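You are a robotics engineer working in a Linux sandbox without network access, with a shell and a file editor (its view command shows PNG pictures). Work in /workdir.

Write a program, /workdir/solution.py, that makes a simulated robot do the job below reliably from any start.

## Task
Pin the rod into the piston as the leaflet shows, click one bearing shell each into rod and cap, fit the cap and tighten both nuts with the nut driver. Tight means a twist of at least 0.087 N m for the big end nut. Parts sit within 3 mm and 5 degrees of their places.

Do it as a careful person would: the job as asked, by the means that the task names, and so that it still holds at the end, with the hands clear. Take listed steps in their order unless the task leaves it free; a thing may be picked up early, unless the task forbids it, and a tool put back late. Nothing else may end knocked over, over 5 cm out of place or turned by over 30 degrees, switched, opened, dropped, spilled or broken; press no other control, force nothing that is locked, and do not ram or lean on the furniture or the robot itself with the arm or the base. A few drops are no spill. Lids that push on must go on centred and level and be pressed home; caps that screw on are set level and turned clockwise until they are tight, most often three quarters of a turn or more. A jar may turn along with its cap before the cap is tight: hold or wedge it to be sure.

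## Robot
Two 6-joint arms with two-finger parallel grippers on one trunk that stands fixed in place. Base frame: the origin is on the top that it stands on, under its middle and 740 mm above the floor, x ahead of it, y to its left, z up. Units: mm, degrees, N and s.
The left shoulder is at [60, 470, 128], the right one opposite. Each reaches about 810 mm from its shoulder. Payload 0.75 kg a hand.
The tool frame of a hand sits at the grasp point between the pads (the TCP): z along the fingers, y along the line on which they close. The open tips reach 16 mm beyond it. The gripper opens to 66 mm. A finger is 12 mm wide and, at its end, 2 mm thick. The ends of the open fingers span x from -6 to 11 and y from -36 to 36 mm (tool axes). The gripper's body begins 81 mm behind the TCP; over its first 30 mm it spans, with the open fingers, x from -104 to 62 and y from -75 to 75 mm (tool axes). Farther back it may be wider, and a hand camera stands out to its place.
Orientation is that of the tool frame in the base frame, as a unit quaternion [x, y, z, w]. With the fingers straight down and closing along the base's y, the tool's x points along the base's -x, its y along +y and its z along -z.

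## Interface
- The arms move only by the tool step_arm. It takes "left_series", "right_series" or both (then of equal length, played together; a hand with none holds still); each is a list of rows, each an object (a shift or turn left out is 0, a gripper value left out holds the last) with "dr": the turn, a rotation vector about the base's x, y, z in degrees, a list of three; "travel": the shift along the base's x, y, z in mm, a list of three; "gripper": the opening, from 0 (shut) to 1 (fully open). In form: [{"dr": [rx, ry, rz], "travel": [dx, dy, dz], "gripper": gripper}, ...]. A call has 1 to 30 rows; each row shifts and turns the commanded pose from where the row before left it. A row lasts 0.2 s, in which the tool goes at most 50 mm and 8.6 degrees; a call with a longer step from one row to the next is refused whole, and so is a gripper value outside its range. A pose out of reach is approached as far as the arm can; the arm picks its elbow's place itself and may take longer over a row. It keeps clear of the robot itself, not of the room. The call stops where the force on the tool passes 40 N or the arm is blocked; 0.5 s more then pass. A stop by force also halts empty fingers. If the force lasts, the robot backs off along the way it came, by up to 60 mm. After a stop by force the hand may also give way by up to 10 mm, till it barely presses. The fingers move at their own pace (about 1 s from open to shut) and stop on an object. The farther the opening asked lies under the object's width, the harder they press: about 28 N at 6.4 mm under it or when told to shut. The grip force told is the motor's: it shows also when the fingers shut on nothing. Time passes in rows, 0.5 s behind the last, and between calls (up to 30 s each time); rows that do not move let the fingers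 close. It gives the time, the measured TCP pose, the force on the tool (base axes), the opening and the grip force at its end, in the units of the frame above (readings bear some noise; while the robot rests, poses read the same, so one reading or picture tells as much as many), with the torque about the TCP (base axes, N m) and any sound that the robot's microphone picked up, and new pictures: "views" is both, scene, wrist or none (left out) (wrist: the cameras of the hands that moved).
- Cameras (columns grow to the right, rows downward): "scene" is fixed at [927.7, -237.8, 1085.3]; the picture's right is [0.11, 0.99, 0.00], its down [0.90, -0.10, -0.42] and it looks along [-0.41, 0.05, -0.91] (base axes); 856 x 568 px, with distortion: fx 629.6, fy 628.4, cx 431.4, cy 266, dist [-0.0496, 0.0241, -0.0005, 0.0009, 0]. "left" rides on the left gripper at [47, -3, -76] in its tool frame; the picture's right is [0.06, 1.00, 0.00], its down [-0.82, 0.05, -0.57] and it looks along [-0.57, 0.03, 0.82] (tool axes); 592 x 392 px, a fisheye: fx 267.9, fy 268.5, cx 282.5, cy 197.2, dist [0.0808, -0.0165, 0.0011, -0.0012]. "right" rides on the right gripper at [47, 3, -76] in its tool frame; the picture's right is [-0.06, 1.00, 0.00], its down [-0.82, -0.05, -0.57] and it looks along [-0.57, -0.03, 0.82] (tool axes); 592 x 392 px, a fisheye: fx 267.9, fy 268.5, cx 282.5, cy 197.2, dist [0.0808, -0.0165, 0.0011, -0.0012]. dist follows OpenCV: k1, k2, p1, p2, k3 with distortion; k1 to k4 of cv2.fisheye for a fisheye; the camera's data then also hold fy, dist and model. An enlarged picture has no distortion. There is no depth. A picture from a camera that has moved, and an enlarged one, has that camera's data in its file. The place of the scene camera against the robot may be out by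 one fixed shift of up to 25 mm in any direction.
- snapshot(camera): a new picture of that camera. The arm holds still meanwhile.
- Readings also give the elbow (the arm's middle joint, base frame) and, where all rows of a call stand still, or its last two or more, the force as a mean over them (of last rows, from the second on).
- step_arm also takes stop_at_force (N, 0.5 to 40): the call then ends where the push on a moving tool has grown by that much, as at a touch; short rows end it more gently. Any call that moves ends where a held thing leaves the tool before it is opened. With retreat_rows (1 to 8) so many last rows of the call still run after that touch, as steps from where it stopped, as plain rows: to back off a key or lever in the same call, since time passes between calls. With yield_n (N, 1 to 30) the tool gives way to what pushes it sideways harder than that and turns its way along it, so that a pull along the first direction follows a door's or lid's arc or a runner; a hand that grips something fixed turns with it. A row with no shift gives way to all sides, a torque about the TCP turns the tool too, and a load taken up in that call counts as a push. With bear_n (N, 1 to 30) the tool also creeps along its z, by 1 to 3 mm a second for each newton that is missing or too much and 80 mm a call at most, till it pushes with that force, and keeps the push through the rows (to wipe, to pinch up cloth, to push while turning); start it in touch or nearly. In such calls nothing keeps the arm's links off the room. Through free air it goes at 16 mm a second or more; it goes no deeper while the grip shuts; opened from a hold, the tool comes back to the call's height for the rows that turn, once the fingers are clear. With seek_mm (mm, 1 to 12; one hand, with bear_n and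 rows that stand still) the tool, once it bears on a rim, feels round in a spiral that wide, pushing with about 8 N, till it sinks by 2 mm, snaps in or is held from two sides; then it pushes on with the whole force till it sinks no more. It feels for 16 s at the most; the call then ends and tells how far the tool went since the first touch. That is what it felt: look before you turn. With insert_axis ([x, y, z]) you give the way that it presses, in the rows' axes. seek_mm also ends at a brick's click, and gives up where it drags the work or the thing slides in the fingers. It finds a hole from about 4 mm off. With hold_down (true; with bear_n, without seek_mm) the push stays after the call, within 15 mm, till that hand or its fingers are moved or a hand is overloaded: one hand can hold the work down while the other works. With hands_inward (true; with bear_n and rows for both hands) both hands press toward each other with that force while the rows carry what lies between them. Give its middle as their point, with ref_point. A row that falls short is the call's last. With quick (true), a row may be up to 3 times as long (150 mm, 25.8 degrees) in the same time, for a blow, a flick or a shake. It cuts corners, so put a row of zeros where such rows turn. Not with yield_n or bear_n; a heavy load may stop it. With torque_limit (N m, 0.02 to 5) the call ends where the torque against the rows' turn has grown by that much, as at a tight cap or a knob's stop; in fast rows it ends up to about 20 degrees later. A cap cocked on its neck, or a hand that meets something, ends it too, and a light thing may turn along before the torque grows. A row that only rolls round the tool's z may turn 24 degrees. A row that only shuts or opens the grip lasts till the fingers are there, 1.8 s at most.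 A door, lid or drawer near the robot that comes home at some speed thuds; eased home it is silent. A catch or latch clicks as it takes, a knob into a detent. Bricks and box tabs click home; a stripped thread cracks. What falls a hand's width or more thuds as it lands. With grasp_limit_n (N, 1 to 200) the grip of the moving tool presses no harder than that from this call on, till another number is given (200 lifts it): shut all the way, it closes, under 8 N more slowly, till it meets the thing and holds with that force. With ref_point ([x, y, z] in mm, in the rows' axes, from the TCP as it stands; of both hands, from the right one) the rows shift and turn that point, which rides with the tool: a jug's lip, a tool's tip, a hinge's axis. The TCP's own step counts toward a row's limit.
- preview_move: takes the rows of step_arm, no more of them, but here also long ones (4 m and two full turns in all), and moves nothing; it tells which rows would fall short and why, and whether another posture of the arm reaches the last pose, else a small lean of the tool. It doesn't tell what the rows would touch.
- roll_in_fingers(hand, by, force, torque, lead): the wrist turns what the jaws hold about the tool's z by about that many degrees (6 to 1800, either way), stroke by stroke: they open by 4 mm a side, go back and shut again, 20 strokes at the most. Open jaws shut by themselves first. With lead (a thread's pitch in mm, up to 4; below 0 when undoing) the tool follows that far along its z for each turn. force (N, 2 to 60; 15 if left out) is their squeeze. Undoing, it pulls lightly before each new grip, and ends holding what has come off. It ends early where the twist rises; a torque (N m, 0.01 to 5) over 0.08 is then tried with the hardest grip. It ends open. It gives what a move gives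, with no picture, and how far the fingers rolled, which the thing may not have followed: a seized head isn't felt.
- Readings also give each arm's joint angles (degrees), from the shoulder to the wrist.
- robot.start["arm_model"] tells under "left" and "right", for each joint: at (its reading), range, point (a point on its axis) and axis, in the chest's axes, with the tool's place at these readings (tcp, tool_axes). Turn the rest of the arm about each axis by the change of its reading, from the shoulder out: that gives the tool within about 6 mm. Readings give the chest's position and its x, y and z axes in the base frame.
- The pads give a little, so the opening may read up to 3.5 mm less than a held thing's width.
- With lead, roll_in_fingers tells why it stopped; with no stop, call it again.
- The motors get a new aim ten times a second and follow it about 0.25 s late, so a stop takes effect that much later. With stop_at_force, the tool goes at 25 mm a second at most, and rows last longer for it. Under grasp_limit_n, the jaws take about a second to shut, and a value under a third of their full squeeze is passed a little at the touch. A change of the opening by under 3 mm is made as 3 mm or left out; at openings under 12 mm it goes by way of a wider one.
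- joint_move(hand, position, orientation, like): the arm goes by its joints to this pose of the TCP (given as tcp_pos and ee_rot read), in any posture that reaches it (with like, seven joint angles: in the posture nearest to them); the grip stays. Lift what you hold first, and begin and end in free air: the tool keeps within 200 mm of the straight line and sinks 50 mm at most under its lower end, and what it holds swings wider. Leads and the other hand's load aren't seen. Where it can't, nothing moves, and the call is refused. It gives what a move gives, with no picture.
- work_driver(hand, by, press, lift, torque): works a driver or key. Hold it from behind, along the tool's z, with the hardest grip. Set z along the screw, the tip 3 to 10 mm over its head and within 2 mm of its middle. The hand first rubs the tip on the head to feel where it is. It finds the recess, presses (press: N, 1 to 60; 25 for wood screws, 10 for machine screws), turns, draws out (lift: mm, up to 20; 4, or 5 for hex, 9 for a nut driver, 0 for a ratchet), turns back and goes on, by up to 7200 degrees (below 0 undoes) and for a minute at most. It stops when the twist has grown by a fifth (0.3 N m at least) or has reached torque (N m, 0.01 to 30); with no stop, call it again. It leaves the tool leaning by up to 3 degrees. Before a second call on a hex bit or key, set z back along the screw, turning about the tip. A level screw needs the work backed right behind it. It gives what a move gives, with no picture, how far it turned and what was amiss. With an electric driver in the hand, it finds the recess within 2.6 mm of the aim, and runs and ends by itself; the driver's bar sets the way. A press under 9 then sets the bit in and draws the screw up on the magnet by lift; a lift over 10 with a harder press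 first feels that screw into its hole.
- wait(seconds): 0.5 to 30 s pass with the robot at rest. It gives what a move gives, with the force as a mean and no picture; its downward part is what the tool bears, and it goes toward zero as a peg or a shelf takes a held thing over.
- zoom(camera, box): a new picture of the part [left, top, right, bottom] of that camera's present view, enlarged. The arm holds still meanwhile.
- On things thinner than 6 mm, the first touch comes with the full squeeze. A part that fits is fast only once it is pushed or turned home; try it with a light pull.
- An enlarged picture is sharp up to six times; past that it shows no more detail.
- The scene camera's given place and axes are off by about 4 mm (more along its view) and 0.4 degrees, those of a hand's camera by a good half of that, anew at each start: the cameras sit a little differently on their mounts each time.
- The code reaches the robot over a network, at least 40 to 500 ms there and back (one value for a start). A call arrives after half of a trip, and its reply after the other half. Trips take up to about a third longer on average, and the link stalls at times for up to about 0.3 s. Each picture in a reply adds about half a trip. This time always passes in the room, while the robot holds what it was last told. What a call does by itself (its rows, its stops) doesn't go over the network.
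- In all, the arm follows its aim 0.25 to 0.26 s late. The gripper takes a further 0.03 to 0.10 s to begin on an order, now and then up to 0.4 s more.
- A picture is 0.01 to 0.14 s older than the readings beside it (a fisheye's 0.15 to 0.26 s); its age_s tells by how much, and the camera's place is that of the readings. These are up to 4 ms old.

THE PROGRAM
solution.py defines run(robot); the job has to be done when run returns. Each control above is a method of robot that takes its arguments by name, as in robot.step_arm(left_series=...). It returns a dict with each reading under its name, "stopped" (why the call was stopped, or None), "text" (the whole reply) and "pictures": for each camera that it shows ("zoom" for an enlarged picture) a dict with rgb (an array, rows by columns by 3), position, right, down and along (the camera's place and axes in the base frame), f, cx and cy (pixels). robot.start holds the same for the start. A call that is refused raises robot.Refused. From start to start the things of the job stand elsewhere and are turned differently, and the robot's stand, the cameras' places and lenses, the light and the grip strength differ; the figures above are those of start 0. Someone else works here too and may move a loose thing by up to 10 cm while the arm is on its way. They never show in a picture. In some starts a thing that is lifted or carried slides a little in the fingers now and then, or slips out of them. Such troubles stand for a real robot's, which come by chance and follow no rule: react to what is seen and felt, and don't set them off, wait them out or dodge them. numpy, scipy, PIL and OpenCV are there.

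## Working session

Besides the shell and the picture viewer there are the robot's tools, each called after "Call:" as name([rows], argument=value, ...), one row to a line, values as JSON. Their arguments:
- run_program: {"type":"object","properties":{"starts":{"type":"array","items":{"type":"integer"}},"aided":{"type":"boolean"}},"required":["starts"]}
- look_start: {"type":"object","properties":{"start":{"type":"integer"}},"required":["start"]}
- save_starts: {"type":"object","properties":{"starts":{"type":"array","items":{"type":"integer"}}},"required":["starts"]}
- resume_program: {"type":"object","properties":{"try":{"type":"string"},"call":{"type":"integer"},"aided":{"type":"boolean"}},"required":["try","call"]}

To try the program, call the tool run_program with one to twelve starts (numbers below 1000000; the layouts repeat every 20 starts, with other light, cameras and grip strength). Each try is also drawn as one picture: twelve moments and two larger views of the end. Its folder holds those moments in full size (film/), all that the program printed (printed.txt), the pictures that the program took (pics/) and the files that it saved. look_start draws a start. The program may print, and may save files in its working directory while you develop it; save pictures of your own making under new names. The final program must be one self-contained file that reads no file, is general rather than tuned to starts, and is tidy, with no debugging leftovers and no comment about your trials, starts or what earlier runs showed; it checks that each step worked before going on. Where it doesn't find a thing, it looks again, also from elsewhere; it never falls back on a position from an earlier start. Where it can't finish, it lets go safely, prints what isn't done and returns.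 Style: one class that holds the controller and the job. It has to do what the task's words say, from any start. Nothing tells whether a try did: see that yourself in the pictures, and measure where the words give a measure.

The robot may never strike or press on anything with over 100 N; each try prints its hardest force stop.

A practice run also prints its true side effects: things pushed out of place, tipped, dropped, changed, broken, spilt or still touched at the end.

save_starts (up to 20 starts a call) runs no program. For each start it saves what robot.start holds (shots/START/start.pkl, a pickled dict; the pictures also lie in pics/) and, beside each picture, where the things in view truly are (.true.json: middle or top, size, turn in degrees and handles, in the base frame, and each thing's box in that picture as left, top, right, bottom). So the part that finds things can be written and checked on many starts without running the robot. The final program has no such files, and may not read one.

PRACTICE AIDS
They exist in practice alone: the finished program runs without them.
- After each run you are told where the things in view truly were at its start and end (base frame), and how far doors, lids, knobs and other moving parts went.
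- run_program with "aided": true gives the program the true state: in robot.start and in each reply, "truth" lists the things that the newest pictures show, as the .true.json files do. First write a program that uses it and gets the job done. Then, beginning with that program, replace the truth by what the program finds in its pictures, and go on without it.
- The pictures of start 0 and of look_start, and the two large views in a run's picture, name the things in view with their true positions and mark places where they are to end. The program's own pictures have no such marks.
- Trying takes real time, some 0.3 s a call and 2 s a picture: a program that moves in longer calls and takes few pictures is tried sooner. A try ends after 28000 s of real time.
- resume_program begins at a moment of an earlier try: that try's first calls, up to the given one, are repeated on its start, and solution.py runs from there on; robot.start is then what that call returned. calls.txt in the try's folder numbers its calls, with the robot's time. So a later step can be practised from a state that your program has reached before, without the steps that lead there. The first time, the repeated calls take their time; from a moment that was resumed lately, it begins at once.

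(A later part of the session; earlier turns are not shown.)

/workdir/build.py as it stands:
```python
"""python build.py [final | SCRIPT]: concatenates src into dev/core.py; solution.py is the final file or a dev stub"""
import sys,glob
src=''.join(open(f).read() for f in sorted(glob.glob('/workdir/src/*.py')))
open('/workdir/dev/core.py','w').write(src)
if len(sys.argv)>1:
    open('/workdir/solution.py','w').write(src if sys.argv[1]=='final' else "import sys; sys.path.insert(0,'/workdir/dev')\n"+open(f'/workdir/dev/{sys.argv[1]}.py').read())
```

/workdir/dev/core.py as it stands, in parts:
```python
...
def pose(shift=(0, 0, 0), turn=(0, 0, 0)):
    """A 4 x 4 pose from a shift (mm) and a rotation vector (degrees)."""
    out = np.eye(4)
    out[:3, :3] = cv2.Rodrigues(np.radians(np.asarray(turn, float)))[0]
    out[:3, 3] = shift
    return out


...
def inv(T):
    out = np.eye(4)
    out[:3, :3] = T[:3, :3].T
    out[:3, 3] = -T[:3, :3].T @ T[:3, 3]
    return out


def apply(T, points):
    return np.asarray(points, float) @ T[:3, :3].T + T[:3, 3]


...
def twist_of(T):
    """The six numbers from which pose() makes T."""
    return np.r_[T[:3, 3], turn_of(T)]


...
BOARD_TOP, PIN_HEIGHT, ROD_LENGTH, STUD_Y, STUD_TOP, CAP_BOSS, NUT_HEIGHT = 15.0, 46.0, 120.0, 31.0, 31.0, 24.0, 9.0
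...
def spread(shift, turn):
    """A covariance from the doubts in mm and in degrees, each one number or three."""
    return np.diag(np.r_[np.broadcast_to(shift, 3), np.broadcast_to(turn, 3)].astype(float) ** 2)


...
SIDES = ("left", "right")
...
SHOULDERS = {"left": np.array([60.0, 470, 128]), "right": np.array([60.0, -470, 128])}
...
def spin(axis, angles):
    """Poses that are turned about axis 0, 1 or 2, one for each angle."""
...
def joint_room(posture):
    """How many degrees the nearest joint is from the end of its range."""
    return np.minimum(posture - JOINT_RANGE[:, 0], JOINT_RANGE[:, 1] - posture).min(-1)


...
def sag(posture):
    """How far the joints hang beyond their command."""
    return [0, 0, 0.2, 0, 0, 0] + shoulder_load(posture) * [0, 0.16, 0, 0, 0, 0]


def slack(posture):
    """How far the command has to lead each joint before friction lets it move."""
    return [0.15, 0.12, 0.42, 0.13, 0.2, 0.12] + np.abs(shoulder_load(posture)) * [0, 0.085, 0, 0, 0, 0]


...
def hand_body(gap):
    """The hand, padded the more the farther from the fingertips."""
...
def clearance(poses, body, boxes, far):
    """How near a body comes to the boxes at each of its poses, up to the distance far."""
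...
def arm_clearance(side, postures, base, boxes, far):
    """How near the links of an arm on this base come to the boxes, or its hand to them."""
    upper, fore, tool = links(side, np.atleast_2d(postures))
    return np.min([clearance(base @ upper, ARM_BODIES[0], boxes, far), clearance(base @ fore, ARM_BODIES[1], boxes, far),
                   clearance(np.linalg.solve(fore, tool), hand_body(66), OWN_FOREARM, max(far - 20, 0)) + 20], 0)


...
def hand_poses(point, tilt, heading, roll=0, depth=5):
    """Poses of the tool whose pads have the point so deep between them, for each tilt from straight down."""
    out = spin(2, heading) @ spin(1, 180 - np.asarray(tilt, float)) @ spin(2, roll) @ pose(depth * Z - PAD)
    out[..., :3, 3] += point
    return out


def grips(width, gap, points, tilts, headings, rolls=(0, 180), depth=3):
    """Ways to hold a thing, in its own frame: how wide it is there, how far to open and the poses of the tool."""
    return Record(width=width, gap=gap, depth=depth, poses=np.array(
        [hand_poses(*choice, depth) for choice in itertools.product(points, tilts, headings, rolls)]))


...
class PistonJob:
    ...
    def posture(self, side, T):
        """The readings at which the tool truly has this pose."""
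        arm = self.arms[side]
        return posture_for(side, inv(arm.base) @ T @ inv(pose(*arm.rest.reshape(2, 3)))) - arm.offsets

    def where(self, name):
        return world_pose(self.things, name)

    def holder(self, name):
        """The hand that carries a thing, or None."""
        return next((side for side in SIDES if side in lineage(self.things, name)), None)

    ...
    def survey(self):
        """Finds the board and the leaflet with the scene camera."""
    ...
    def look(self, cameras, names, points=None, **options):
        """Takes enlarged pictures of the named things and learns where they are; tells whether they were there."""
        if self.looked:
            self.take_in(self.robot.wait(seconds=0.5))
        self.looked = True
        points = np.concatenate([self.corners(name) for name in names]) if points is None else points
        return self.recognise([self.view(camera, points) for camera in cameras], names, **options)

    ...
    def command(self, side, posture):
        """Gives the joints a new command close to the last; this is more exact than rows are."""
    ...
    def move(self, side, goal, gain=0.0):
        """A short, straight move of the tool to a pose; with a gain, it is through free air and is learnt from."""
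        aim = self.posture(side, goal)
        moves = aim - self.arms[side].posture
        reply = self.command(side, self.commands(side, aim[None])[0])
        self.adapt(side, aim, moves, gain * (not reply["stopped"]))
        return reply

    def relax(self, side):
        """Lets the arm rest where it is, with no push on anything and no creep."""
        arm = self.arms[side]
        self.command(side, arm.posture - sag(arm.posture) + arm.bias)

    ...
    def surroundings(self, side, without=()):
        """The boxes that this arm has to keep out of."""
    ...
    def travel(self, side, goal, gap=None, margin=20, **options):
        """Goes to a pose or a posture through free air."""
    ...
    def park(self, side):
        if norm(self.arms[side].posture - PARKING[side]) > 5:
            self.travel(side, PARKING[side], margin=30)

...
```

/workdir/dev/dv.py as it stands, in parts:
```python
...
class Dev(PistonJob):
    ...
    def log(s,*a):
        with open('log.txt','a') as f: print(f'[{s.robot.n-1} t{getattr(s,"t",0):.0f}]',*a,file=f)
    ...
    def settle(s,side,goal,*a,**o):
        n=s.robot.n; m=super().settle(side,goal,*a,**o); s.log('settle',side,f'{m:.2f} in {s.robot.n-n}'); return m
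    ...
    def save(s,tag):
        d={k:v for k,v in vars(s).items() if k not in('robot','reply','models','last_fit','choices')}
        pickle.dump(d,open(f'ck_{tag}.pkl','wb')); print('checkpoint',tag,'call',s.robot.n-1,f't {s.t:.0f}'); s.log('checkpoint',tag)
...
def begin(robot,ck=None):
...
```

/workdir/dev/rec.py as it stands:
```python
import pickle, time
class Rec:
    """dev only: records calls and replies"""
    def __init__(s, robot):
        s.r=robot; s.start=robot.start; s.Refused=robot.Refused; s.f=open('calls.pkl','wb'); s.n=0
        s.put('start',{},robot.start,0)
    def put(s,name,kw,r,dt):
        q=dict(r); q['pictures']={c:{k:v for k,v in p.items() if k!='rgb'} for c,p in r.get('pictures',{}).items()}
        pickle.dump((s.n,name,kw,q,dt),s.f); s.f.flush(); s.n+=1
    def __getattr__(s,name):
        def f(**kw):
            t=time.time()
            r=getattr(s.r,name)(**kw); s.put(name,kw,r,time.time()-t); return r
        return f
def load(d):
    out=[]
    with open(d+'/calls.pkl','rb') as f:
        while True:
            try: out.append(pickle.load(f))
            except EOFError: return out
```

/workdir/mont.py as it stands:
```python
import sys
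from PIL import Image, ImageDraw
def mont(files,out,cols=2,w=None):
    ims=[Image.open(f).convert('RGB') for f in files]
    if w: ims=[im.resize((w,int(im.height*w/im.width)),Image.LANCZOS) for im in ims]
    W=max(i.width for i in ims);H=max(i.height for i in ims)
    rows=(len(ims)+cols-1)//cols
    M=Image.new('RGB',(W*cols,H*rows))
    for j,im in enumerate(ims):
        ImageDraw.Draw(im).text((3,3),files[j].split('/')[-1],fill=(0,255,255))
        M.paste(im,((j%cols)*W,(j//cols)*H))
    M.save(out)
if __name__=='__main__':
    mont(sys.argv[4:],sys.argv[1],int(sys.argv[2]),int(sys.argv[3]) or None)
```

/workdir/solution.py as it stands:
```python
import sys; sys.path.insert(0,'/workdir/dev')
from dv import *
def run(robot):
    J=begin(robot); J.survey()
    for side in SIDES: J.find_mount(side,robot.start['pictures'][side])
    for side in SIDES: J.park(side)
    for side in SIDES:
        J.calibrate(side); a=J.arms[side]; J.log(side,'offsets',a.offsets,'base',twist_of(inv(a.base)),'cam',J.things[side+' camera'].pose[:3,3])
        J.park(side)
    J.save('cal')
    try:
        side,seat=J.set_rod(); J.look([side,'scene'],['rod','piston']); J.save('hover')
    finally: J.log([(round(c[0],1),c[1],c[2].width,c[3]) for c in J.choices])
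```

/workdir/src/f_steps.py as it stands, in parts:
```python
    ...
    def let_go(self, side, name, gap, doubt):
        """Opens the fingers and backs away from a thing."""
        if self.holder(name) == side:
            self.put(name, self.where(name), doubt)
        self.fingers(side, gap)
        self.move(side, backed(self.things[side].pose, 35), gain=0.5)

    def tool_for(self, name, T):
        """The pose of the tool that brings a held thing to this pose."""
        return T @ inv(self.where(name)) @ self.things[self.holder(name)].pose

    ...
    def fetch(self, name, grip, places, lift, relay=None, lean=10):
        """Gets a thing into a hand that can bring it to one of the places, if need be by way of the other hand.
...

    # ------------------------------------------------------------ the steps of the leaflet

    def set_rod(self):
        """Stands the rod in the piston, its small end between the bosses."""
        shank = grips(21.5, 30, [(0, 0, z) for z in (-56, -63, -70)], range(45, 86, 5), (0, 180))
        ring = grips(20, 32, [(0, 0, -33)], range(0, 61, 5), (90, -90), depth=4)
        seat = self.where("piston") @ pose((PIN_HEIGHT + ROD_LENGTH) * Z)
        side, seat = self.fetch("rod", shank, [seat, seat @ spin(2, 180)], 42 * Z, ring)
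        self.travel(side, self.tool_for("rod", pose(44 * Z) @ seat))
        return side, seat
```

View /workdir/start0/pics/000_scene.png

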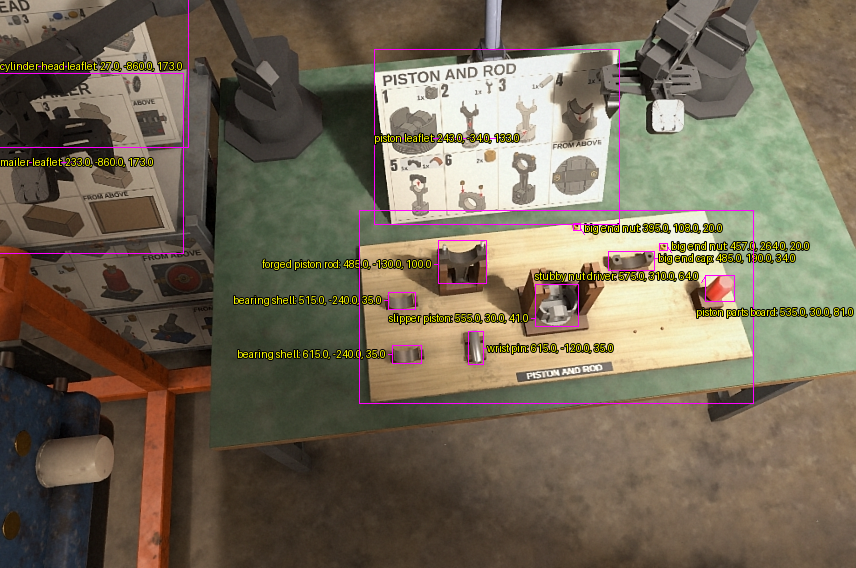

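```bash
cd /workdir && cat runs/018_start0/log.txt; ls runs/018_start0; ls pics; cat shots/0/pics/000_scene.true.json 2>/dev/null | head -c 3000; ls shots/0 shots/0/pics
```

```text
[5 t13] look ['left camera'] ok {'board': (0.87, 509), 'piston': (0.78, 66), 'pin': (0.6, 6), 'shell 1': (1.0, 2), 'driver': (0.69, 51), 'cap': (0.95, 105)} 0.2s
[5 t13]       left [ 4.53 -5.04 -2.08  0.22  1.07  2.55]
[7 t17] look ['left camera'] ok {'board': (0.91, 584), 'piston': (0.81, 118), 'pin': (0.91, 10), 'driver': (0.71, 40), 'cap': (0.96, 101)} 0.1s
[7 t17]       left [ 2.18 -0.84  2.58  1.3   1.83  1.55]
[9 t21] look ['left camera'] ok {'board': (0.89, 602), 'piston': (0.73, 86), 'driver': (0.7, 53), 'cap': (0.95, 115), 'rod': (0.79, 19)} 0.0s
[9 t21]       left [-0.28  0.55  1.17 -0.06  0.08 -0.15]
[11 t23] look ['left camera'] ok {'board': (0.87, 588), 'piston': (0.75, 92), 'pin': (1.0, 1), 'driver': (0.73, 64), 'cap': (0.94, 129), 'rod': (1.0, 1)} 0.0s
[11 t23]       left [-0.24 -0.3   0.1  -0.03 -0.07  0.04]
[11 t23] left offsets [ 0.39  0.19 -0.32 -2.84  0.86  5.63] base [550.89  22.83  -0.54  -0.1    0.04  -0.12] cam [ 47.91  -5.17 -76.49]
[14 t31] look ['right camera'] ok {'board': (0.82, 542), 'shell 2': (0.78, 54), 'piston': (0.76, 28), 'pin': (0.72, 23), 'shell 1': (0.85, 40), 'driver': (0.7, 21), 'cap': (0.68, 13), 'rod': (0.89, 167)} 0.2s
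[14 t31]       right [ 7.2  -1.46 -4.62 -2.16  1.1  -1.2 ]
[16 t34] look ['right camera'] ok {'board': (0.82, 541), 'shell 2': (0.72, 68), 'pin': (0.55, 11), 'shell 1': (0.79, 48), 'driver': (0.91, 30), 'cap': (0.74, 26), 'rod': (0.89, 182)} 0.1s
[16 t34]       right [-0.65 -0.6   0.05  0.05 -0.31  0.  ]
[18 t41] look ['right camera'] ok {'board': (0.87, 698), 'shell 2': (0.89, 41), 'piston': (0.71, 113), 'pin': (0.86, 6), 'shell 1': (0.73, 11), 'cap': (0.83, 10), 'rod': (0.84, 199)} 0.1s
[18 t41]       right [-1.34 -0.56  0.24  0.18 -0.03  0.05]
[20 t43] look ['right camera'] ok {'board': (0.87, 721), 'shell 2': (0.9, 45), 'piston': (0.69, 123), 'shell 1': (1.0, 4), 'driver': (0.5, 3), 'cap': (0.81, 63), 'rod': (0.89, 167)} 0.0s
[20 t43]       right [ 0.07  0.12  0.32 -0.03  0.01  0.06]
[20 t43] right offsets [ 0.01  0.1   0.04  0.69  2.12 -1.76] base [545.2   32.96  -1.21  -0.03  -0.01   0.26] cam [ 46.09   2.1  -74.69]
[21 t48] checkpoint cal
[23 t54] look ['right camera'] ok {'board': (0.8, 524), 'rod': (0.93, 252)} 0.1s
[23 t54]       rod [-0.   -0.43  0.15 -0.08  0.09  0.01]
[23 t54]       right [ 0.58 -0.27  0.02  0.01  0.04 -0.21]
[25 t56] look ['right camera'] ok {'board': (0.82, 450), 'rod': (0.88, 206)} 0.0s
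[26 t57] settle right 0.36 in 1
[27 t59] fingers right 0 -> 19.8 force 28.3
[30 t61] look ['right camera'] ok {'board': (0.87, 411), 'rod': (0.71, 194)} 0.4s
[30 t61]       rod [-0.25 -0.2  -0.27  0.72 -0.34  0.02]
[30 t61]       right [-0.08  0.14 -0.38 -0.06  0.    0.39]
[34 t72] look ['left camera'] ok {'board': (0.95, 81), 'rod': (0.83, 313)} 0.1s
[34 t72]       right [-0.17  0.1   0.28  0.01  0.05 -0.  ]
[34 t72]       left [ 0.3   0.5   1.03 -0.29  0.29  0.45]
[36 t74] look ['left camera'] ok {'board': (0.88, 51), 'rod': (0.78, 306)} 0.0s
[36 t74]       left [ 0.37 -0.15  0.2   0.03  0.15  0.04]
[39 t78] settle left 0.89 in 3
[40 t79] fingers left 0 -> 20.6 force 27.8
[41 t80] fingers right 32 -> 31.8 force 0.0
[44 t85] look ['left camera'] ok {'board': (0.8, 37), 'rod': (0.81, 277)} 0.1s
[44 t85]       rod [ 0.12 -0.03  0.04  0.08  0.26 -0.32]
[44 t85]       left [ 0.29  0.26 -0.06 -0.12  0.11  0.03]
[47 t88] look ['left camera', 'scene camera'] ok {'board': (0.89, 1227), 'piston': (0.82, 396), 'rod': (0.85, 825)} 0.2s
[47 t88]       left [ 0.08 -0.02  0.93 -0.15  0.03  0.04]
[47 t88] checkpoint hover
[47 t88] [(np.float64(252.4), 'left', 21.5, np.int64(5)), (np.float64(5669.5), 'left', 20, np.int64(51)), (np.float64(155.6), 'right', 21.5, np.int64(56)), (np.float64(25.8), 'right', 20, np.int64(32))]
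calls.pkl
calls.txt
ck_cal.pkl
ck_hover.pkl
film
film.png
log.txt
look_0005_left.jpg
look_0007_left.jpg
look_0009_left.jpg
look_0011_left.jpg
look_0014_right.jpg
look_0016_right.jpg
look_0018_right.jpg
look_0020_right.jpg
look_0023_right.jpg
look_0025_right.jpg
look_0030_right.jpg
look_0034_left.jpg
look_0036_left.jpg
look_0044_left.jpg
look_0047_left.jpg
look_0047_scene.jpg
moves.pkl
pics
printed.txt
solution.py
all0.png
all1.png
m.png
m2.png
{"time_s": 0.0, "things": [{"name": "forged piston rod", "centre": [485.0, -130.0, 100.0], "size": [78.0, 20.0, 166.0], "yaw": 90.0, "tilt": 0, "foot_top_z": [16.0, 183.0], "box": [438, 240, 486, 283]}, {"name": "wrist pin", "centre": [615.0, -120.0, 35.0], "size": [18.0, 18.0, 56.0], "yaw": 90.0, "tilt": 90, "foot_top_z": [26.0, 44.0], "box": [468, 331, 483, 364]}, {"name": "big end cap", "centre": [485.0, 190.0, 34.0], "size": [78.0, 20.0, 29.0], "yaw": 90.0, "tilt": 0, "foot_top_z": [19.0, 48.0], "box": [608, 251, 654, 270]}, {"name": "bearing shell", "centre": [615.0, -240.0, 35.0], "size": [47.0, 21.0, 23.0], "yaw": 90.0, "tilt": 0, "foot_top_z": [23.0, 47.0], "box": [392, 345, 421, 363]}, {"name": "bearing shell", "centre": [515.0, -240.0, 35.0], "size": [47.0, 21.0, 23.0], "yaw": 90.0, "tilt": 0, "foot_top_z": [23.0, 47.0], "box": [388, 292, 415, 309]}, {"name": "big end nut", "centre": [395.0, 108.0, 20.0], "size": [10.0, 12.0, 9.0], "yaw": 117.0, "tilt": 0, "foot_top_z": [15.0, 24.0], "box": [573, 223, 580, 230]}, {"name": "big end nut", "centre": [457.0, 264.0, 20.0], "size": [10.0, 12.0, 9.0], "yaw": -54.0, "tilt": 0, "foot_top_z": [15.0, 24.0], "box": [659, 243, 667, 250]}, {"name": "mailer leaflet", "centre": [233.0, -860.0, 173.0], "size": [420.0, 193.0, 265.0], "yaw": 90.0, "tilt": 0, "foot_top_z": [40.0, 305.0], "box":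 [-27, 73, 183, 253]}, {"name": "piston leaflet", "centre": [243.0, -34.0, 133.0], "size": [420.0, 193.0, 265.0], "yaw": 90.0, "tilt": 0, "foot_top_z": [0.0, 265.0], "box": [374, 49, 619, 224]}, {"name": "stubby nut driver", "centre": [575.0, 310.0, 64.0], "size": [28.0, 32.0, 98.0], "yaw": 90.0, "tilt": 0, "foot_top_z": [15.0, 113.0], "box": [705, 275, 734, 301]}, {"name": "piston parts board", "centre": [535.0, 30.0, 81.0], "size": [680.0, 300.0, 161.0], "yaw": 90.0, "tilt": 0, "foot_top_z": [0.0, 161.0], "box": [359, 210, 753, 403]}, {"name": "slipper piston", "centre": [555.0, 30.0, 41.0], "size": [72.0, 71.0, 52.0], "yaw": 90.0, "tilt": 0, "foot_top_z": [15.0, 67.0], "box": [535, 284, 578, 326]}, {"name": "cylinder head leaflet", "centre": [27.0, -860.0, 173.0], "size": [420.0, 193.0, 265.0], "yaw": 90.0, "tilt": 0, "foot_top_z": [40.0, 305.0], "box": [-27, -16, 188, 147]}]}shots/0:
pics
start.pkl

shots/0/pics:
000_left.json
000_left.png
000_left.true.json
000_right.json
000_right.png
000_right.true.json
000_scene.json
000_scene.png
000_scene.true.json
```

```bash
cd /workdir && ls runs; ls runs/00[1-4]*/pics | head -80
```

```text
002_start2
003_start11
003_start13
003_start14
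003_start17
003_start18
003_start6
003_start8
004_start0
005_start14
005_start8
006_start0
006_start1
007_start0
008_start0
009_start0
009_start1
009_start12
009_start13
009_start17
009_start19
009_start3
009_start4
009_start6
009_start7
010_start0
010_start13
010_start5
011_start2
011_start4
012_start0
013_start0
014_start0
015_start0
016_start0
017_start0
018_start0
runs/002_start2/pics:
000_left.json
000_left.png
000_right.json
000_right.png
000_scene.json
000_scene.png
001_zoom.json
001_zoom.png
002_zoom.json
002_zoom.png
003_zoom.json
003_zoom.png
004_zoom.json
004_zoom.png
005_zoom.json
005_zoom.png
006_zoom.json
006_zoom.png
007_zoom.json
007_zoom.png
008_zoom.json
008_zoom.png
009_zoom.json
009_zoom.png
010_zoom.json
010_zoom.png

runs/003_start11/pics:
000_left.json
000_left.png
000_right.json
000_right.png
000_scene.json
000_scene.png
001_zoom.json
001_zoom.png
002_zoom.json
002_zoom.png
003_zoom.json
003_zoom.png
004_zoom.json
004_zoom.png
005_zoom.json
005_zoom.png
006_zoom.json
006_zoom.png
007_zoom.json
007_zoom.png
008_zoom.json
008_zoom.png
009_zoom.json
009_zoom.png
010_zoom.json
010_zoom.png
011_zoom.json
011_zoom.png

runs/003_start13/pics:
000_left.json
000_left.png
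000_right.json
000_right.png
000_scene.json
000_scene.png
001_zoom.json
001_zoom.png
002_zoom.json
002_zoom.png
003_zoom.json
003_zoom.png
004_zoom.json
004_zoom.png
005_zoom.json
005_zoom.png
006_zoom.json
006_zoom.png
007_zoom.json
007_zoom.png
008_zoom.json
```

View /workdir/runs/018_start0/look_0047_scene.jpg

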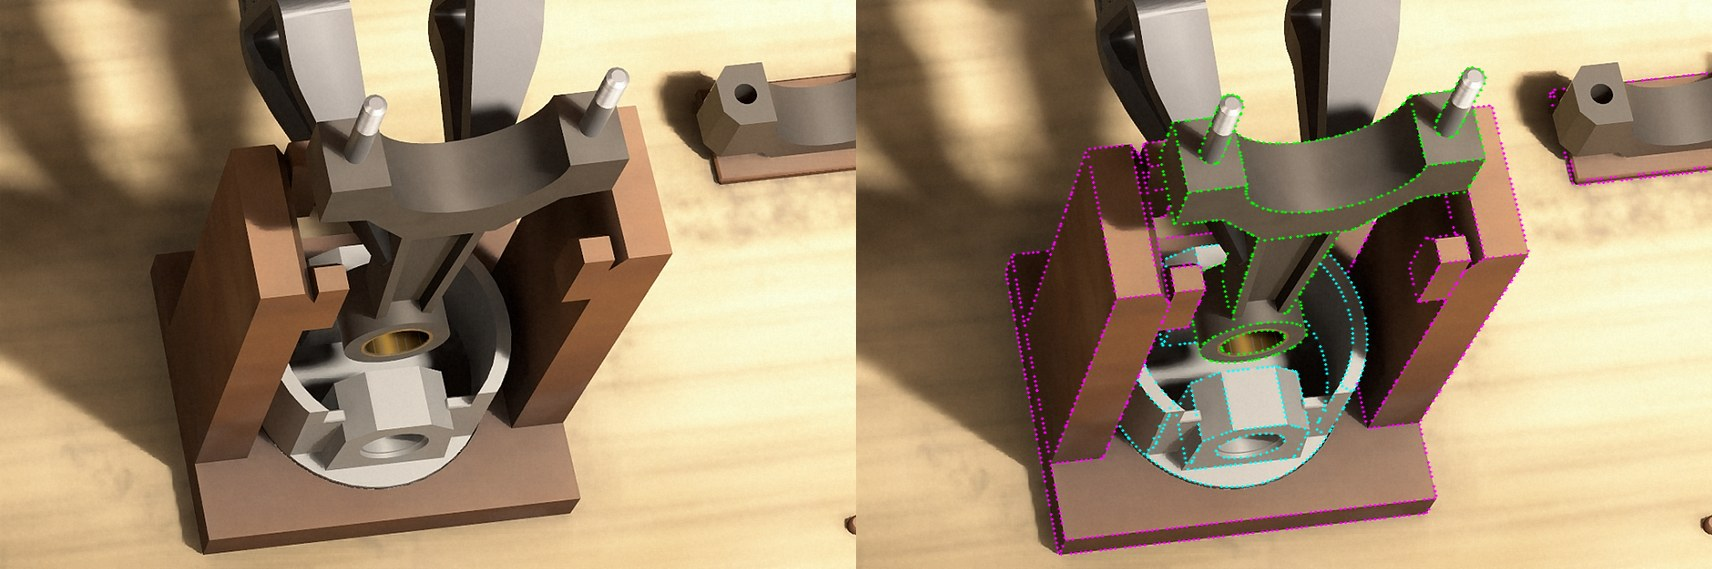

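```bash
cd /workdir && python mont.py pics/m.png 4 480 runs/002_start2/pics/00[1-8]_zoom.png
```

```text
(no output)
```

View /workdir/pics/m.png

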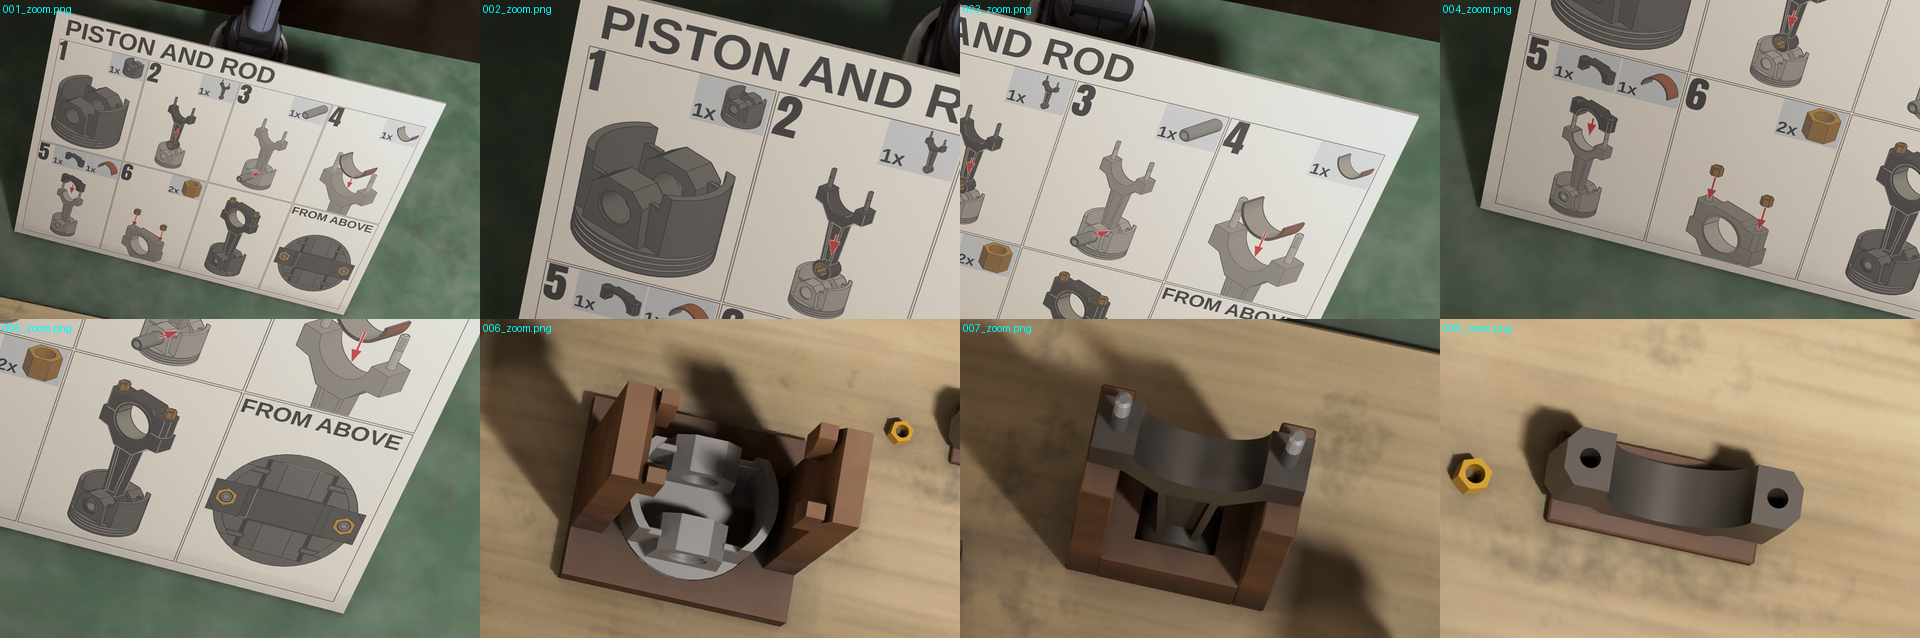

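```bash
cd /workdir && python - <<'EOF'
import re
s=open('src/f_steps.py').read()
i=s.index("    # ------------------------------------------------------------ the steps of the leaflet")
s=s[:i]+'''    def bring(self, name, T, way, points, tolerance=0.5):
        """Settles a held thing at a pose, so that these points of it lie true across the way."""
        return self.settle(self.holder(name), self.tool_for(name, T), way, tolerance, apply(self.things[name].pose, points))

    def advance(self, name, T, way):
        """Moves a held thing straight on to a pose; returns how far it stayed behind along the way."""
        self.move(self.holder(name), self.tool_for(name, T))
        return (T - self.where(name))[:3, 3] @ way

'''
open('src/f_steps.py','w').write(s)
open('src/g_leaflet.py','w').write('''    # ------------------------------------------------------------ the steps of the leaflet

    def set_rod(self):
        """Stands the rod in the piston, its small end between the bosses."""
        shank = grips(21.5, 30, [(0, 0, z) for z in (-56, -63, -70)], range(45, 86, 5), (0, 180))
        ring = grips(20, 32, [(0, 0, -33)], range(0, 61, 5), (90, -90), depth=4)
        seat = self.where("piston") @ pose((PIN_HEIGHT + ROD_LENGTH) * Z)
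        side, seat = self.fetch("rod", shank, [seat, seat @ spin(2, 180)], 42 * Z, ring)
        self.travel(side, self.tool_for("rod", pose(44 * Z) @ seat))
        return side, seat
''')
EOF
cat > dev/x4.py <<'EOF'
from dv import *
def run(robot):
    J=begin(robot,'/workdir/runs/018_start0/ck_hover.pkl')
    side=J.holder('rod')
    def seat():
        s=J.where("piston") @ pose((PIN_HEIGHT + ROD_LENGTH) * Z)
        return s if s[0,0]*J.where('rod')[0,0]>0 else s@spin(2,180)
    pts=np.array([(0,-8,-133),(0,8,-133)])
    def rep(t): 
        d=inv(seat())@J.where('rod'); J.log(t,'big',twist_of(d),'small',apply(d,[0,0,-120])+[0,0,120],'F',J.arms[side].force)
    rep('start')
    J.bring('rod',pose(35*Z)@seat(),-Z,pts); rep('35')
    J.look([side,'scene'],['rod','piston']); rep('35 look')
    for h in (24,12,4,-1.5):
        J.log('short',J.advance('rod',pose(h*Z)@seat(),-Z)); rep(h)
    J.look([side,'scene'],['rod','piston']); rep('look')
    J.relax(side); rep('relax')
    J.let_go(side,'rod',30,spread(0.7,0.7))
    J.look([side,'scene'],['rod','piston']); rep('end')
    J.log('piston',twist_of(J.where('piston')))
    J.save('rod')
EOF
python build.py x4
```

```text
(no output)
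```

Call:
resume_program(try="018_start0", call=47)

```text
start 0: the program ran to its end; ended at 114 s after 23 calls; force stops 0; side effects: none; picture: runs/019_start0/film.png
truly, at the start (base frame, mm): forged piston rod middle [485.0, -130.0, 100.0], turned 90.0 degrees; wrist pin middle [615.0, -120.0, 35.0], turned 90.0 degrees; big end cap middle [485.0, 190.0, 34.0], turned 90.0 degrees; bearing shell middle [615.0, -240.0, 35.0], turned 90.0 degrees; bearing shell middle [515.0, -240.0, 35.0], turned 90.0 degrees; big end nut middle [395.0, 108.0, 20.0], turned 117.0 degrees; big end nut middle [457.0, 264.0, 20.0], turned -54.0 degrees; mailer leaflet middle [233.0, -860.0, 173.0], turned 90.0 degrees; piston leaflet middle [243.0, -34.0, 133.0], turned 90.0 degrees; stubby nut driver middle [575.0, 310.0, 64.0], turned 90.0 degrees; piston parts board middle [535.0, 30.0, 81.0], turned 90.0 degrees; slipper piston middle [555.0, 30.0, 41.0], turned 90.0 degrees; cylinder head leaflet middle [27.0, -860.0, 173.0], turned 90.0 degrees
truly, at the end (base frame, mm): forged piston rod middle [556.0, 30.0, 113.0], turned 90.0 degrees; wrist pin middle [615.0, -120.0, 35.0], turned 90.0 degrees; big end cap middle [485.0, 190.0, 34.0], turned 90.0 degrees; bearing shell middle [615.0, -240.0, 35.0], turned 90.0 degrees; bearing shell middle [515.0, -240.0, 35.0], turned 90.0 degrees; big end nut middle [395.0, 108.0, 20.0], turned 117.0 degrees; big end nut middle [457.0, 264.0, 20.0], turned -54.0 degrees; slipper piston middle [555.0, 30.0, 41.0], turned 90.0 degrees; piston parts board middle [535.0, 30.0, 81.0], turned 90.0 degrees; piston leaflet middle [243.0, -34.0, 133.0], turned 90.0 degrees; stubby nut driver middle [575.0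, 310.0, 64.0], turned 90.0 degrees
checkpoint rod call 70 t 113
```

```bash
cd /workdir && cat runs/019_start0/log.txt; ls runs/019_start0; python mont.py pics/m.png 1 1400 $(ls runs/019_start0/look_*.jpg | tail -2)
```

```text
[47 t88] start big [ 1.59 -3.17 38.96  0.16  0.26  0.3 ] small [ 1.04 -2.83 38.96] F [-6.7  8.3 -0.4]
[57 t101] settle left 0.55 in 10
[57 t101] 35 big [ 0.05  0.2  35.22  0.08 -0.14 -0.02] small [ 0.34  0.36 35.22] F [  7.4 -12.8  -0.9]
[59 t101] look ['left camera', 'scene camera'] ok {'piston': (0.8, 397), 'rod': (0.86, 849), 'board': (0.92, 1208)} 0.1s
[59 t101]       left [ 0.22 -0.31 -0.23  0.02  0.02  0.  ]
[59 t101] 35 look big [-0.16 -0.07 35.08  0.07 -0.07 -0.02] small [-0.02  0.07 35.08] F [  7.4 -12.8  -0.9]
[60 t103] short -4.7207147545018415
[60 t103] 24 big [-0.52 -1.37 19.28  0.37  0.18 -0.3 ] small [-0.9  -0.58 19.28] F [-0.6 -0.4 -0.9]
[61 t105] short -4.1061641980709
[61 t105] 12 big [-0.84 -0.92  7.89  0.3   0.11 -0.34] small [-1.07 -0.28  7.9 ] F [ 1.1 -0.7  0.2]
[62 t106] short -2.915750888345741
[62 t106] 4 big [-0.41 -0.66  1.08  0.04  0.18 -0.19] small [-0.79 -0.57  1.08] F [-7.  10.4 -0.3]
[63 t107] short 0.562212855593998
[63 t107] -1.5 big [-0.12 -1.28 -0.94  0.05 -0.15 -0.34] small [ 0.2  -1.19 -0.94] F [-6.6 10.6  1.1]
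[65 t107] look ['left camera', 'scene camera'] ok {'piston': (0.72, 531), 'rod': (0.9, 635), 'board': (0.94, 1135)} 0.8s
[65 t107]       left [ 0.02  0.51  0.51 -0.09  0.08 -0.03]
[65 t107] look big [ 0.56 -0.76 -1.06  0.06 -0.06 -0.21] small [ 0.68 -0.63 -1.06] F [-6.6 10.6  1.1]
[66 t110] relax big [ 0.9  -0.98 -0.73 -0.3  -0.04 -0.19] small [ 0.97 -1.6  -0.73] F [ 1.6 -4.   0. ]
[67 t111] fingers left 30 -> 30.8 force 0.2
[70 t113] look ['left camera', 'scene camera'] ok {'piston': (0.74, 578), 'rod': (0.91, 747), 'board': (0.91, 1251)} 1.1s
[70 t113]       rod [ 0.02  2.4  -0.03 -1.04  0.06  0.03]
[70 t113]       left [ 0.42  0.67  0.08 -0.09  0.04  0.12]
[70 t113] end big [ 0.68  1.45 -0.79 -1.34 -0.04 -0.14] small [ 0.76 -1.35 -0.76] F [  7.3 -11.8  -3. ]
[70 t113] piston [ 0.04 -0.05  0.03 -0.01  0.05 -0.11]
[70 t113] checkpoint rod
calls.pkl
calls.txt
ck_rod.pkl
film
film.png
log.txt
look_0059_left.jpg
look_0059_scene.jpg
look_0065_left.jpg
look_0065_scene.jpg
look_0070_left.jpg
look_0070_scene.jpg
moves.pkl
pics
printed.txt
solution.py
```

View /workdir/pics/m.png

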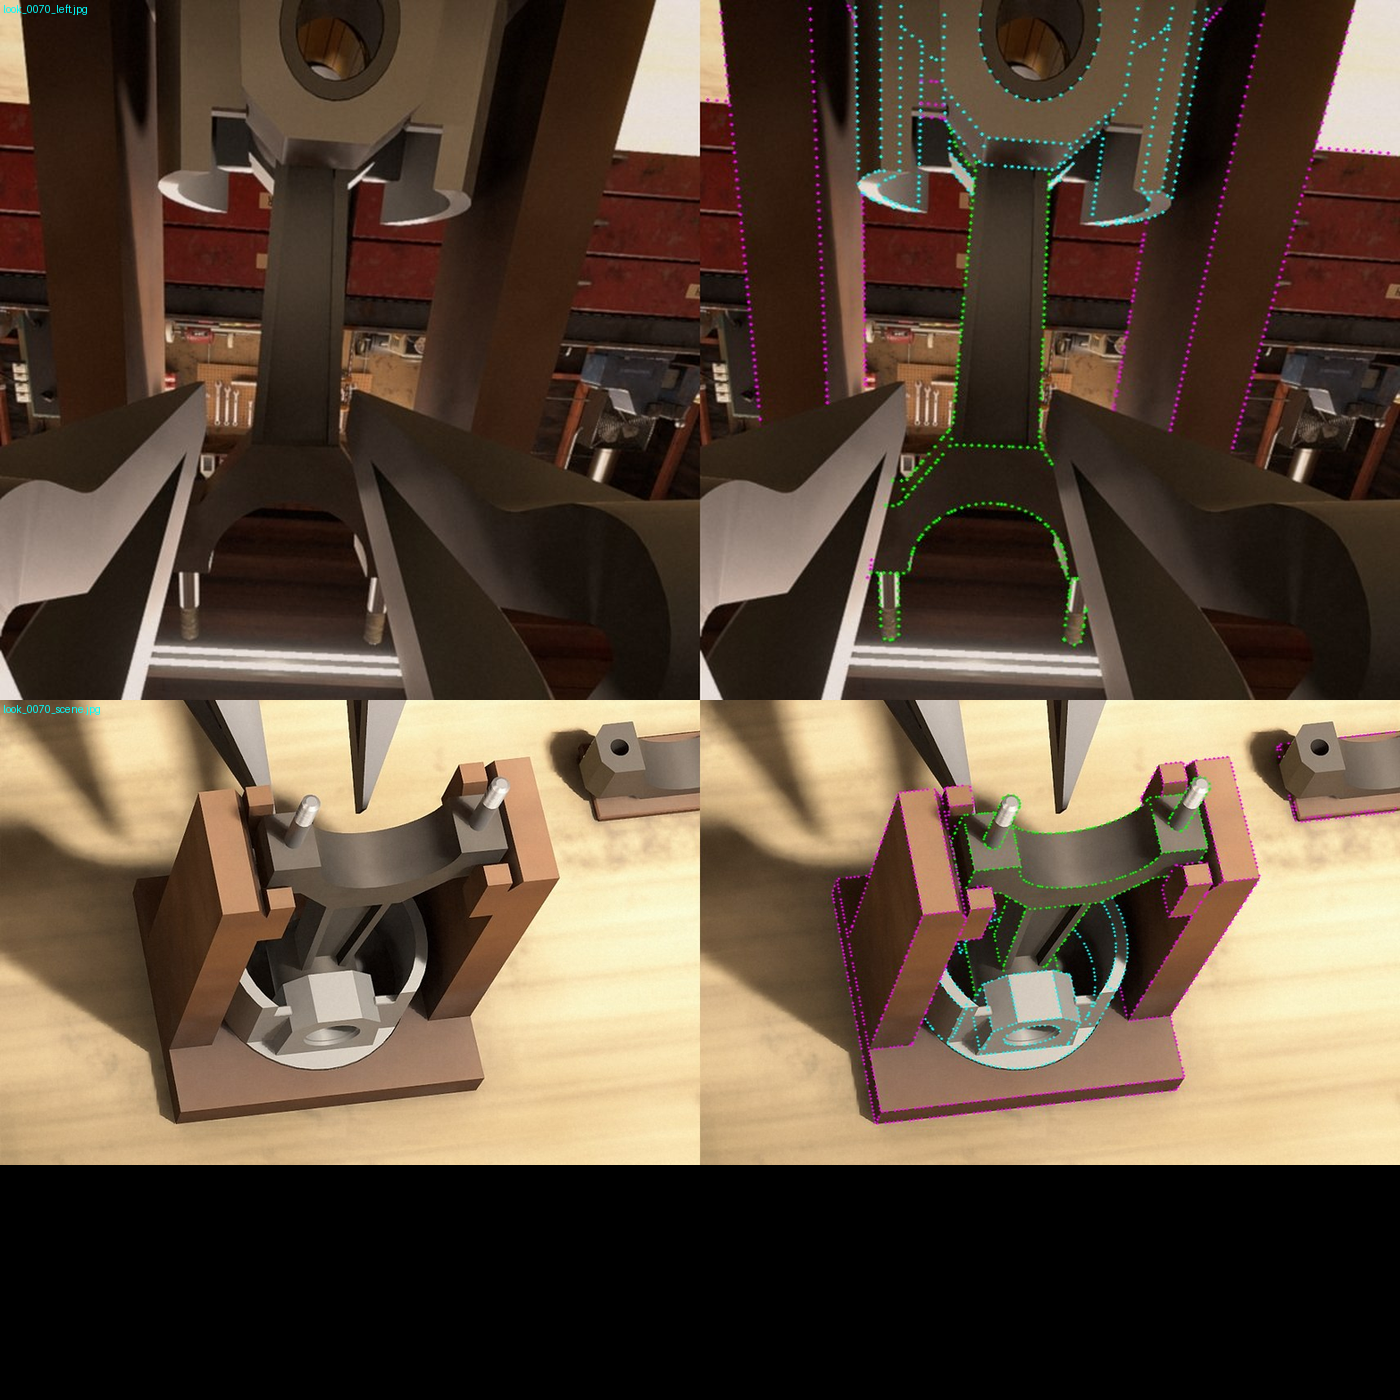

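```bash
cd /workdir/dev && cat > an4.py <<'EOF'
import sys
from dv import *
def loadm(d):
    out=[]
    with open(d+'/moves.pkl','rb') as f:
        while True:
            try: out.append(pickle.load(f))
            except EOFError: return out
if __name__=='__main__':
  for d in sys.argv[1:]:
    for m in loadm('/workdir/runs/'+d):
        print(m['n'],m['side'][0],'mv',m['moves'],'q-cmd',m['q']-m['cmd'],'miss',m['q']-m['aim'])
    print(m['q'],sag(m['q']),slack(m['q']))
EOF
python an4.py 018_start0 019_start0
```

```text
24 r mv [ 1.75  2.13  0.25  0.92 -2.93 -0.05] q-cmd [-0.1   0.32 -0.07 -0.56  0.48  0.01] miss [ 0.05 -0.19  0.15 -0.43  0.28 -0.11]
26 r mv [ 1.1   1.67 -0.13  0.84 -2.2  -0.28] q-cmd [-0.18  0.32  0.72 -0.43  0.51  0.12] miss [-0.07 -0.05  0.04  0.04  0.09 -0.  ]
28 r mv [ 0.   -0.95 -1.81 -1.03  2.07  2.09] q-cmd [-0.08  2.67  0.97 -0.29 -0.29 -0.37] miss [ 0.09  0.58  0.29 -0.25 -0.24 -0.25]
29 r mv [ 0.   -1.22 -3.   -1.38  3.24  3.04] q-cmd [-0.18  2.68  0.9  -0.56 -0.09 -0.44] miss [-0.02  0.6   0.22 -0.52 -0.04 -0.32]
35 l mv [ 1.95  3.05 -3.79  0.48 -2.27  0.43] q-cmd [ 0.03  0.27  0.97 -0.59  0.26  0.04] miss [ 0.18 -0.26  0.35 -0.46  0.06  0.16]
37 l mv [ 1.17  2.54 -3.16  0.23 -1.17  0.7 ] q-cmd [-0.05  0.17  1.25 -0.47  0.03 -0.31] miss [-0.04 -0.17  0.35  0.02 -0.22 -0.32]
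38 l mv [-0.21 -0.26  0.2   0.4   0.54 -0.07] q-cmd [ 0.11  2.25 -0.17 -0.78  0.02  0.33] miss [-0.09  0.13 -0.23 -0.29  0.28  0.27]
39 l mv [ 0.35  0.31 -0.34 -0.16 -0.58  0.19] q-cmd [-0.11  0.22  1.28  0.12  0.02 -0.43] miss [-0.07  0.02  0.1   0.19 -0.05 -0.18]
42 r mv [-1.71 -3.55  0.38  0.52  3.57 -0.26] q-cmd [ 0.14  2.   -0.36 -0.58  0.2   0.2 ] miss [-0.   -0.32 -0.35  0.06  0.28  0.21]
[ 39.16  14.47  58.85  23.51  66.34 -30.93] [0.   1.18 0.2  0.   0.   0.  ] [0.15 0.75 0.42 0.13 0.2  0.12]
48 l mv [ 0.23 -0.77  1.74  1.06 -0.15 -1.64] q-cmd [-0.27  3.07 -0.03 -0.98  0.13  0.43] miss [-0.18  0.66 -0.13 -0.49  0.1   0.38]
49 l mv [ 0.06 -0.4   0.36  0.93 -0.39 -0.84] q-cmd [-0.12  2.65  0.1  -1.06  0.19  0.44] miss [-0.02  0.24  0.   -0.58  0.16  0.39]
50 l mv [ 0.14 -0.49 -0.25  0.12  0.14  0.1 ] q-cmd [-0.14  2.98  1.31 -0.95 -0.43  0.17] miss [-0.05  0.38  0.05 -0.12 -0.21  0.23]
51 l mv [-0.07 -0.13  0.2   0.57 -0.09 -0.71] q-cmd [ 0.12  2.57 -0.07 -1.2   0.27  0.44] miss [-0.06 -0.03 -0.18 -0.37  0.12  0.11]
52 l mv [ 0.18 -0.22 -0.08 -0.08  0.18  0.37] q-cmd [-0.17  2.78  1.12 -0.68 -0.41 -0.16] miss [-0.08  0.2  -0.14 -0.04 -0.19 -0.17]
53 l mv [-0.04  0.05  0.39  0.49 -0.11 -0.31] q-cmd [ 0.27  0.74  0.21 -1.27 -0.11  0.23] miss [ 0.09  0.35  0.11 -0.21 -0.27 -0.17]
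54 l mv [ 0.03 -0.6  -0.36 -0.24  0.57  0.65] q-cmd [-0.14  3.04  1.33 -0.41 -0.47 -0.07] miss [-0.05  0.46  0.04  0.3  -0.25 -0.08]
55 l mv [-0.07 -0.2   0.2   0.14 -0.05 -0.4 ] q-cmd [ 0.16  2.67  0.21 -1.1   0.02  0.19] miss [-0.02  0.09  0.06  0.03 -0.14 -0.2 ]
56 l mv [ 0.14 -0.34 -0.31 -0.49  0.44  0.69] q-cmd [-0.13  2.92  1.34 -0.77 -0.72  0.17] miss [-0.04  0.3   0.04 -0.06 -0.49  0.21]
57 l mv [-0.08 -0.05  0.21  0.5   0.2  -0.69] q-cmd [ 0.2   2.61  0.27 -0.91 -0.2   0.19] miss [ 0.02 -0.01  0.09  0.23  0.02 -0.11]
60 l mv [ 0.01  0.97  0.39  0.9  -0.08 -1.7 ] q-cmd [-0.16  0.76  0.4  -0.81 -0.03  0.12] miss [-0.07  0.35  0.17  0.21 -0.19 -0.12]
61 l mv [ 0.06  0.76  0.19  0.85  0.16 -1.69] q-cmd [-0.15  0.62  0.61 -0.65 -0.44 -0.09] miss [-0.06  0.21  0.38  0.38 -0.22 -0.33]
62 l mv [ 0.06  0.56 -0.2   0.31  0.21 -0.84] q-cmd [-0.13  0.59  1.46 -0.94 -0.41  0.02] miss [-0.04  0.18  0.14  0.08 -0.19 -0.22]
63 l mv [ 0.04  0.37 -0.04  0.38  0.19 -0.57] q-cmd [-0.11  0.41  1.32 -0.71 -0.45  0.19] miss [-0.01 -0.   -0.    0.32 -0.23 -0.05]
68 l mv [-3.16 -4.29  6.5   0.04  2.83 -2.64] q-cmd [-0.14  2.28 -0.04 -0.4  -0.34  0.05] miss [-0.31 -0.28 -0.27  0.62 -0.12 -0.19]
[ -61.23   42.77   75.35   94.78   55.62 -121.63] [0.   1.56 0.2  0.   0.   0.  ] [0.15 0.95 0.42 0.13 0.2  0.12]
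```

```bash
cd /workdir && cat > dev/x5.py <<'EOF'
from dv import *
def run(robot):
    J=begin(robot); J.survey()
    for side in SIDES: J.park(side)
    dice=np.random.default_rng(int(abs(robot.start['left_ft_force'][0])*1000+abs(robot.start['right_joint angles'][0])*100+J.arms['left'].base[0,3]**2))
    data=[]
    for side in SIDES:
        a=J.arms[side]; n=0
        while n<16:
            spot=dice.uniform((-200,-300,130),(80,150,330))*[1,1 if side=='right' else -1,1]
            out=spot-apply(a.base,SHOULDERS[side]); heading=np.degrees(np.arctan2(out[1],out[0]))+dice.uniform(-80,80)
            T=hand_poses(spot,dice.uniform(0,95),heading,dice.choice([0,0,180,90,-90])+dice.normal(0,20))
            q=J.posture(side,T); B=J.surroundings(side)
            if joint_room(q)<5 or clearance(T[None],hand_body(66),B,70)[0]<60 or arm_clearance(side,q,a.base,B,70)[0]<55: continue
            try: J.travel(side,q,margin=45)
            except Unfinished: continue
            n+=1; c=q-sag(q); s=dice.choice([-1,1],6); amp=np.array([.6,1.7,1.3,1.2,1.2,1.2])
            for k in range(4):
                s=-s; q0=a.posture; cmd=c+s*amp*dice.uniform(0.8,1.2,6)
                J.command(side,cmd); data.append((side,n,q0,cmd,a.posture,a.force))
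        J.park(side)
    pickle.dump(data,open('fr.pkl','wb'))
EOF
python build.py x5
```

```text
(no output)
```

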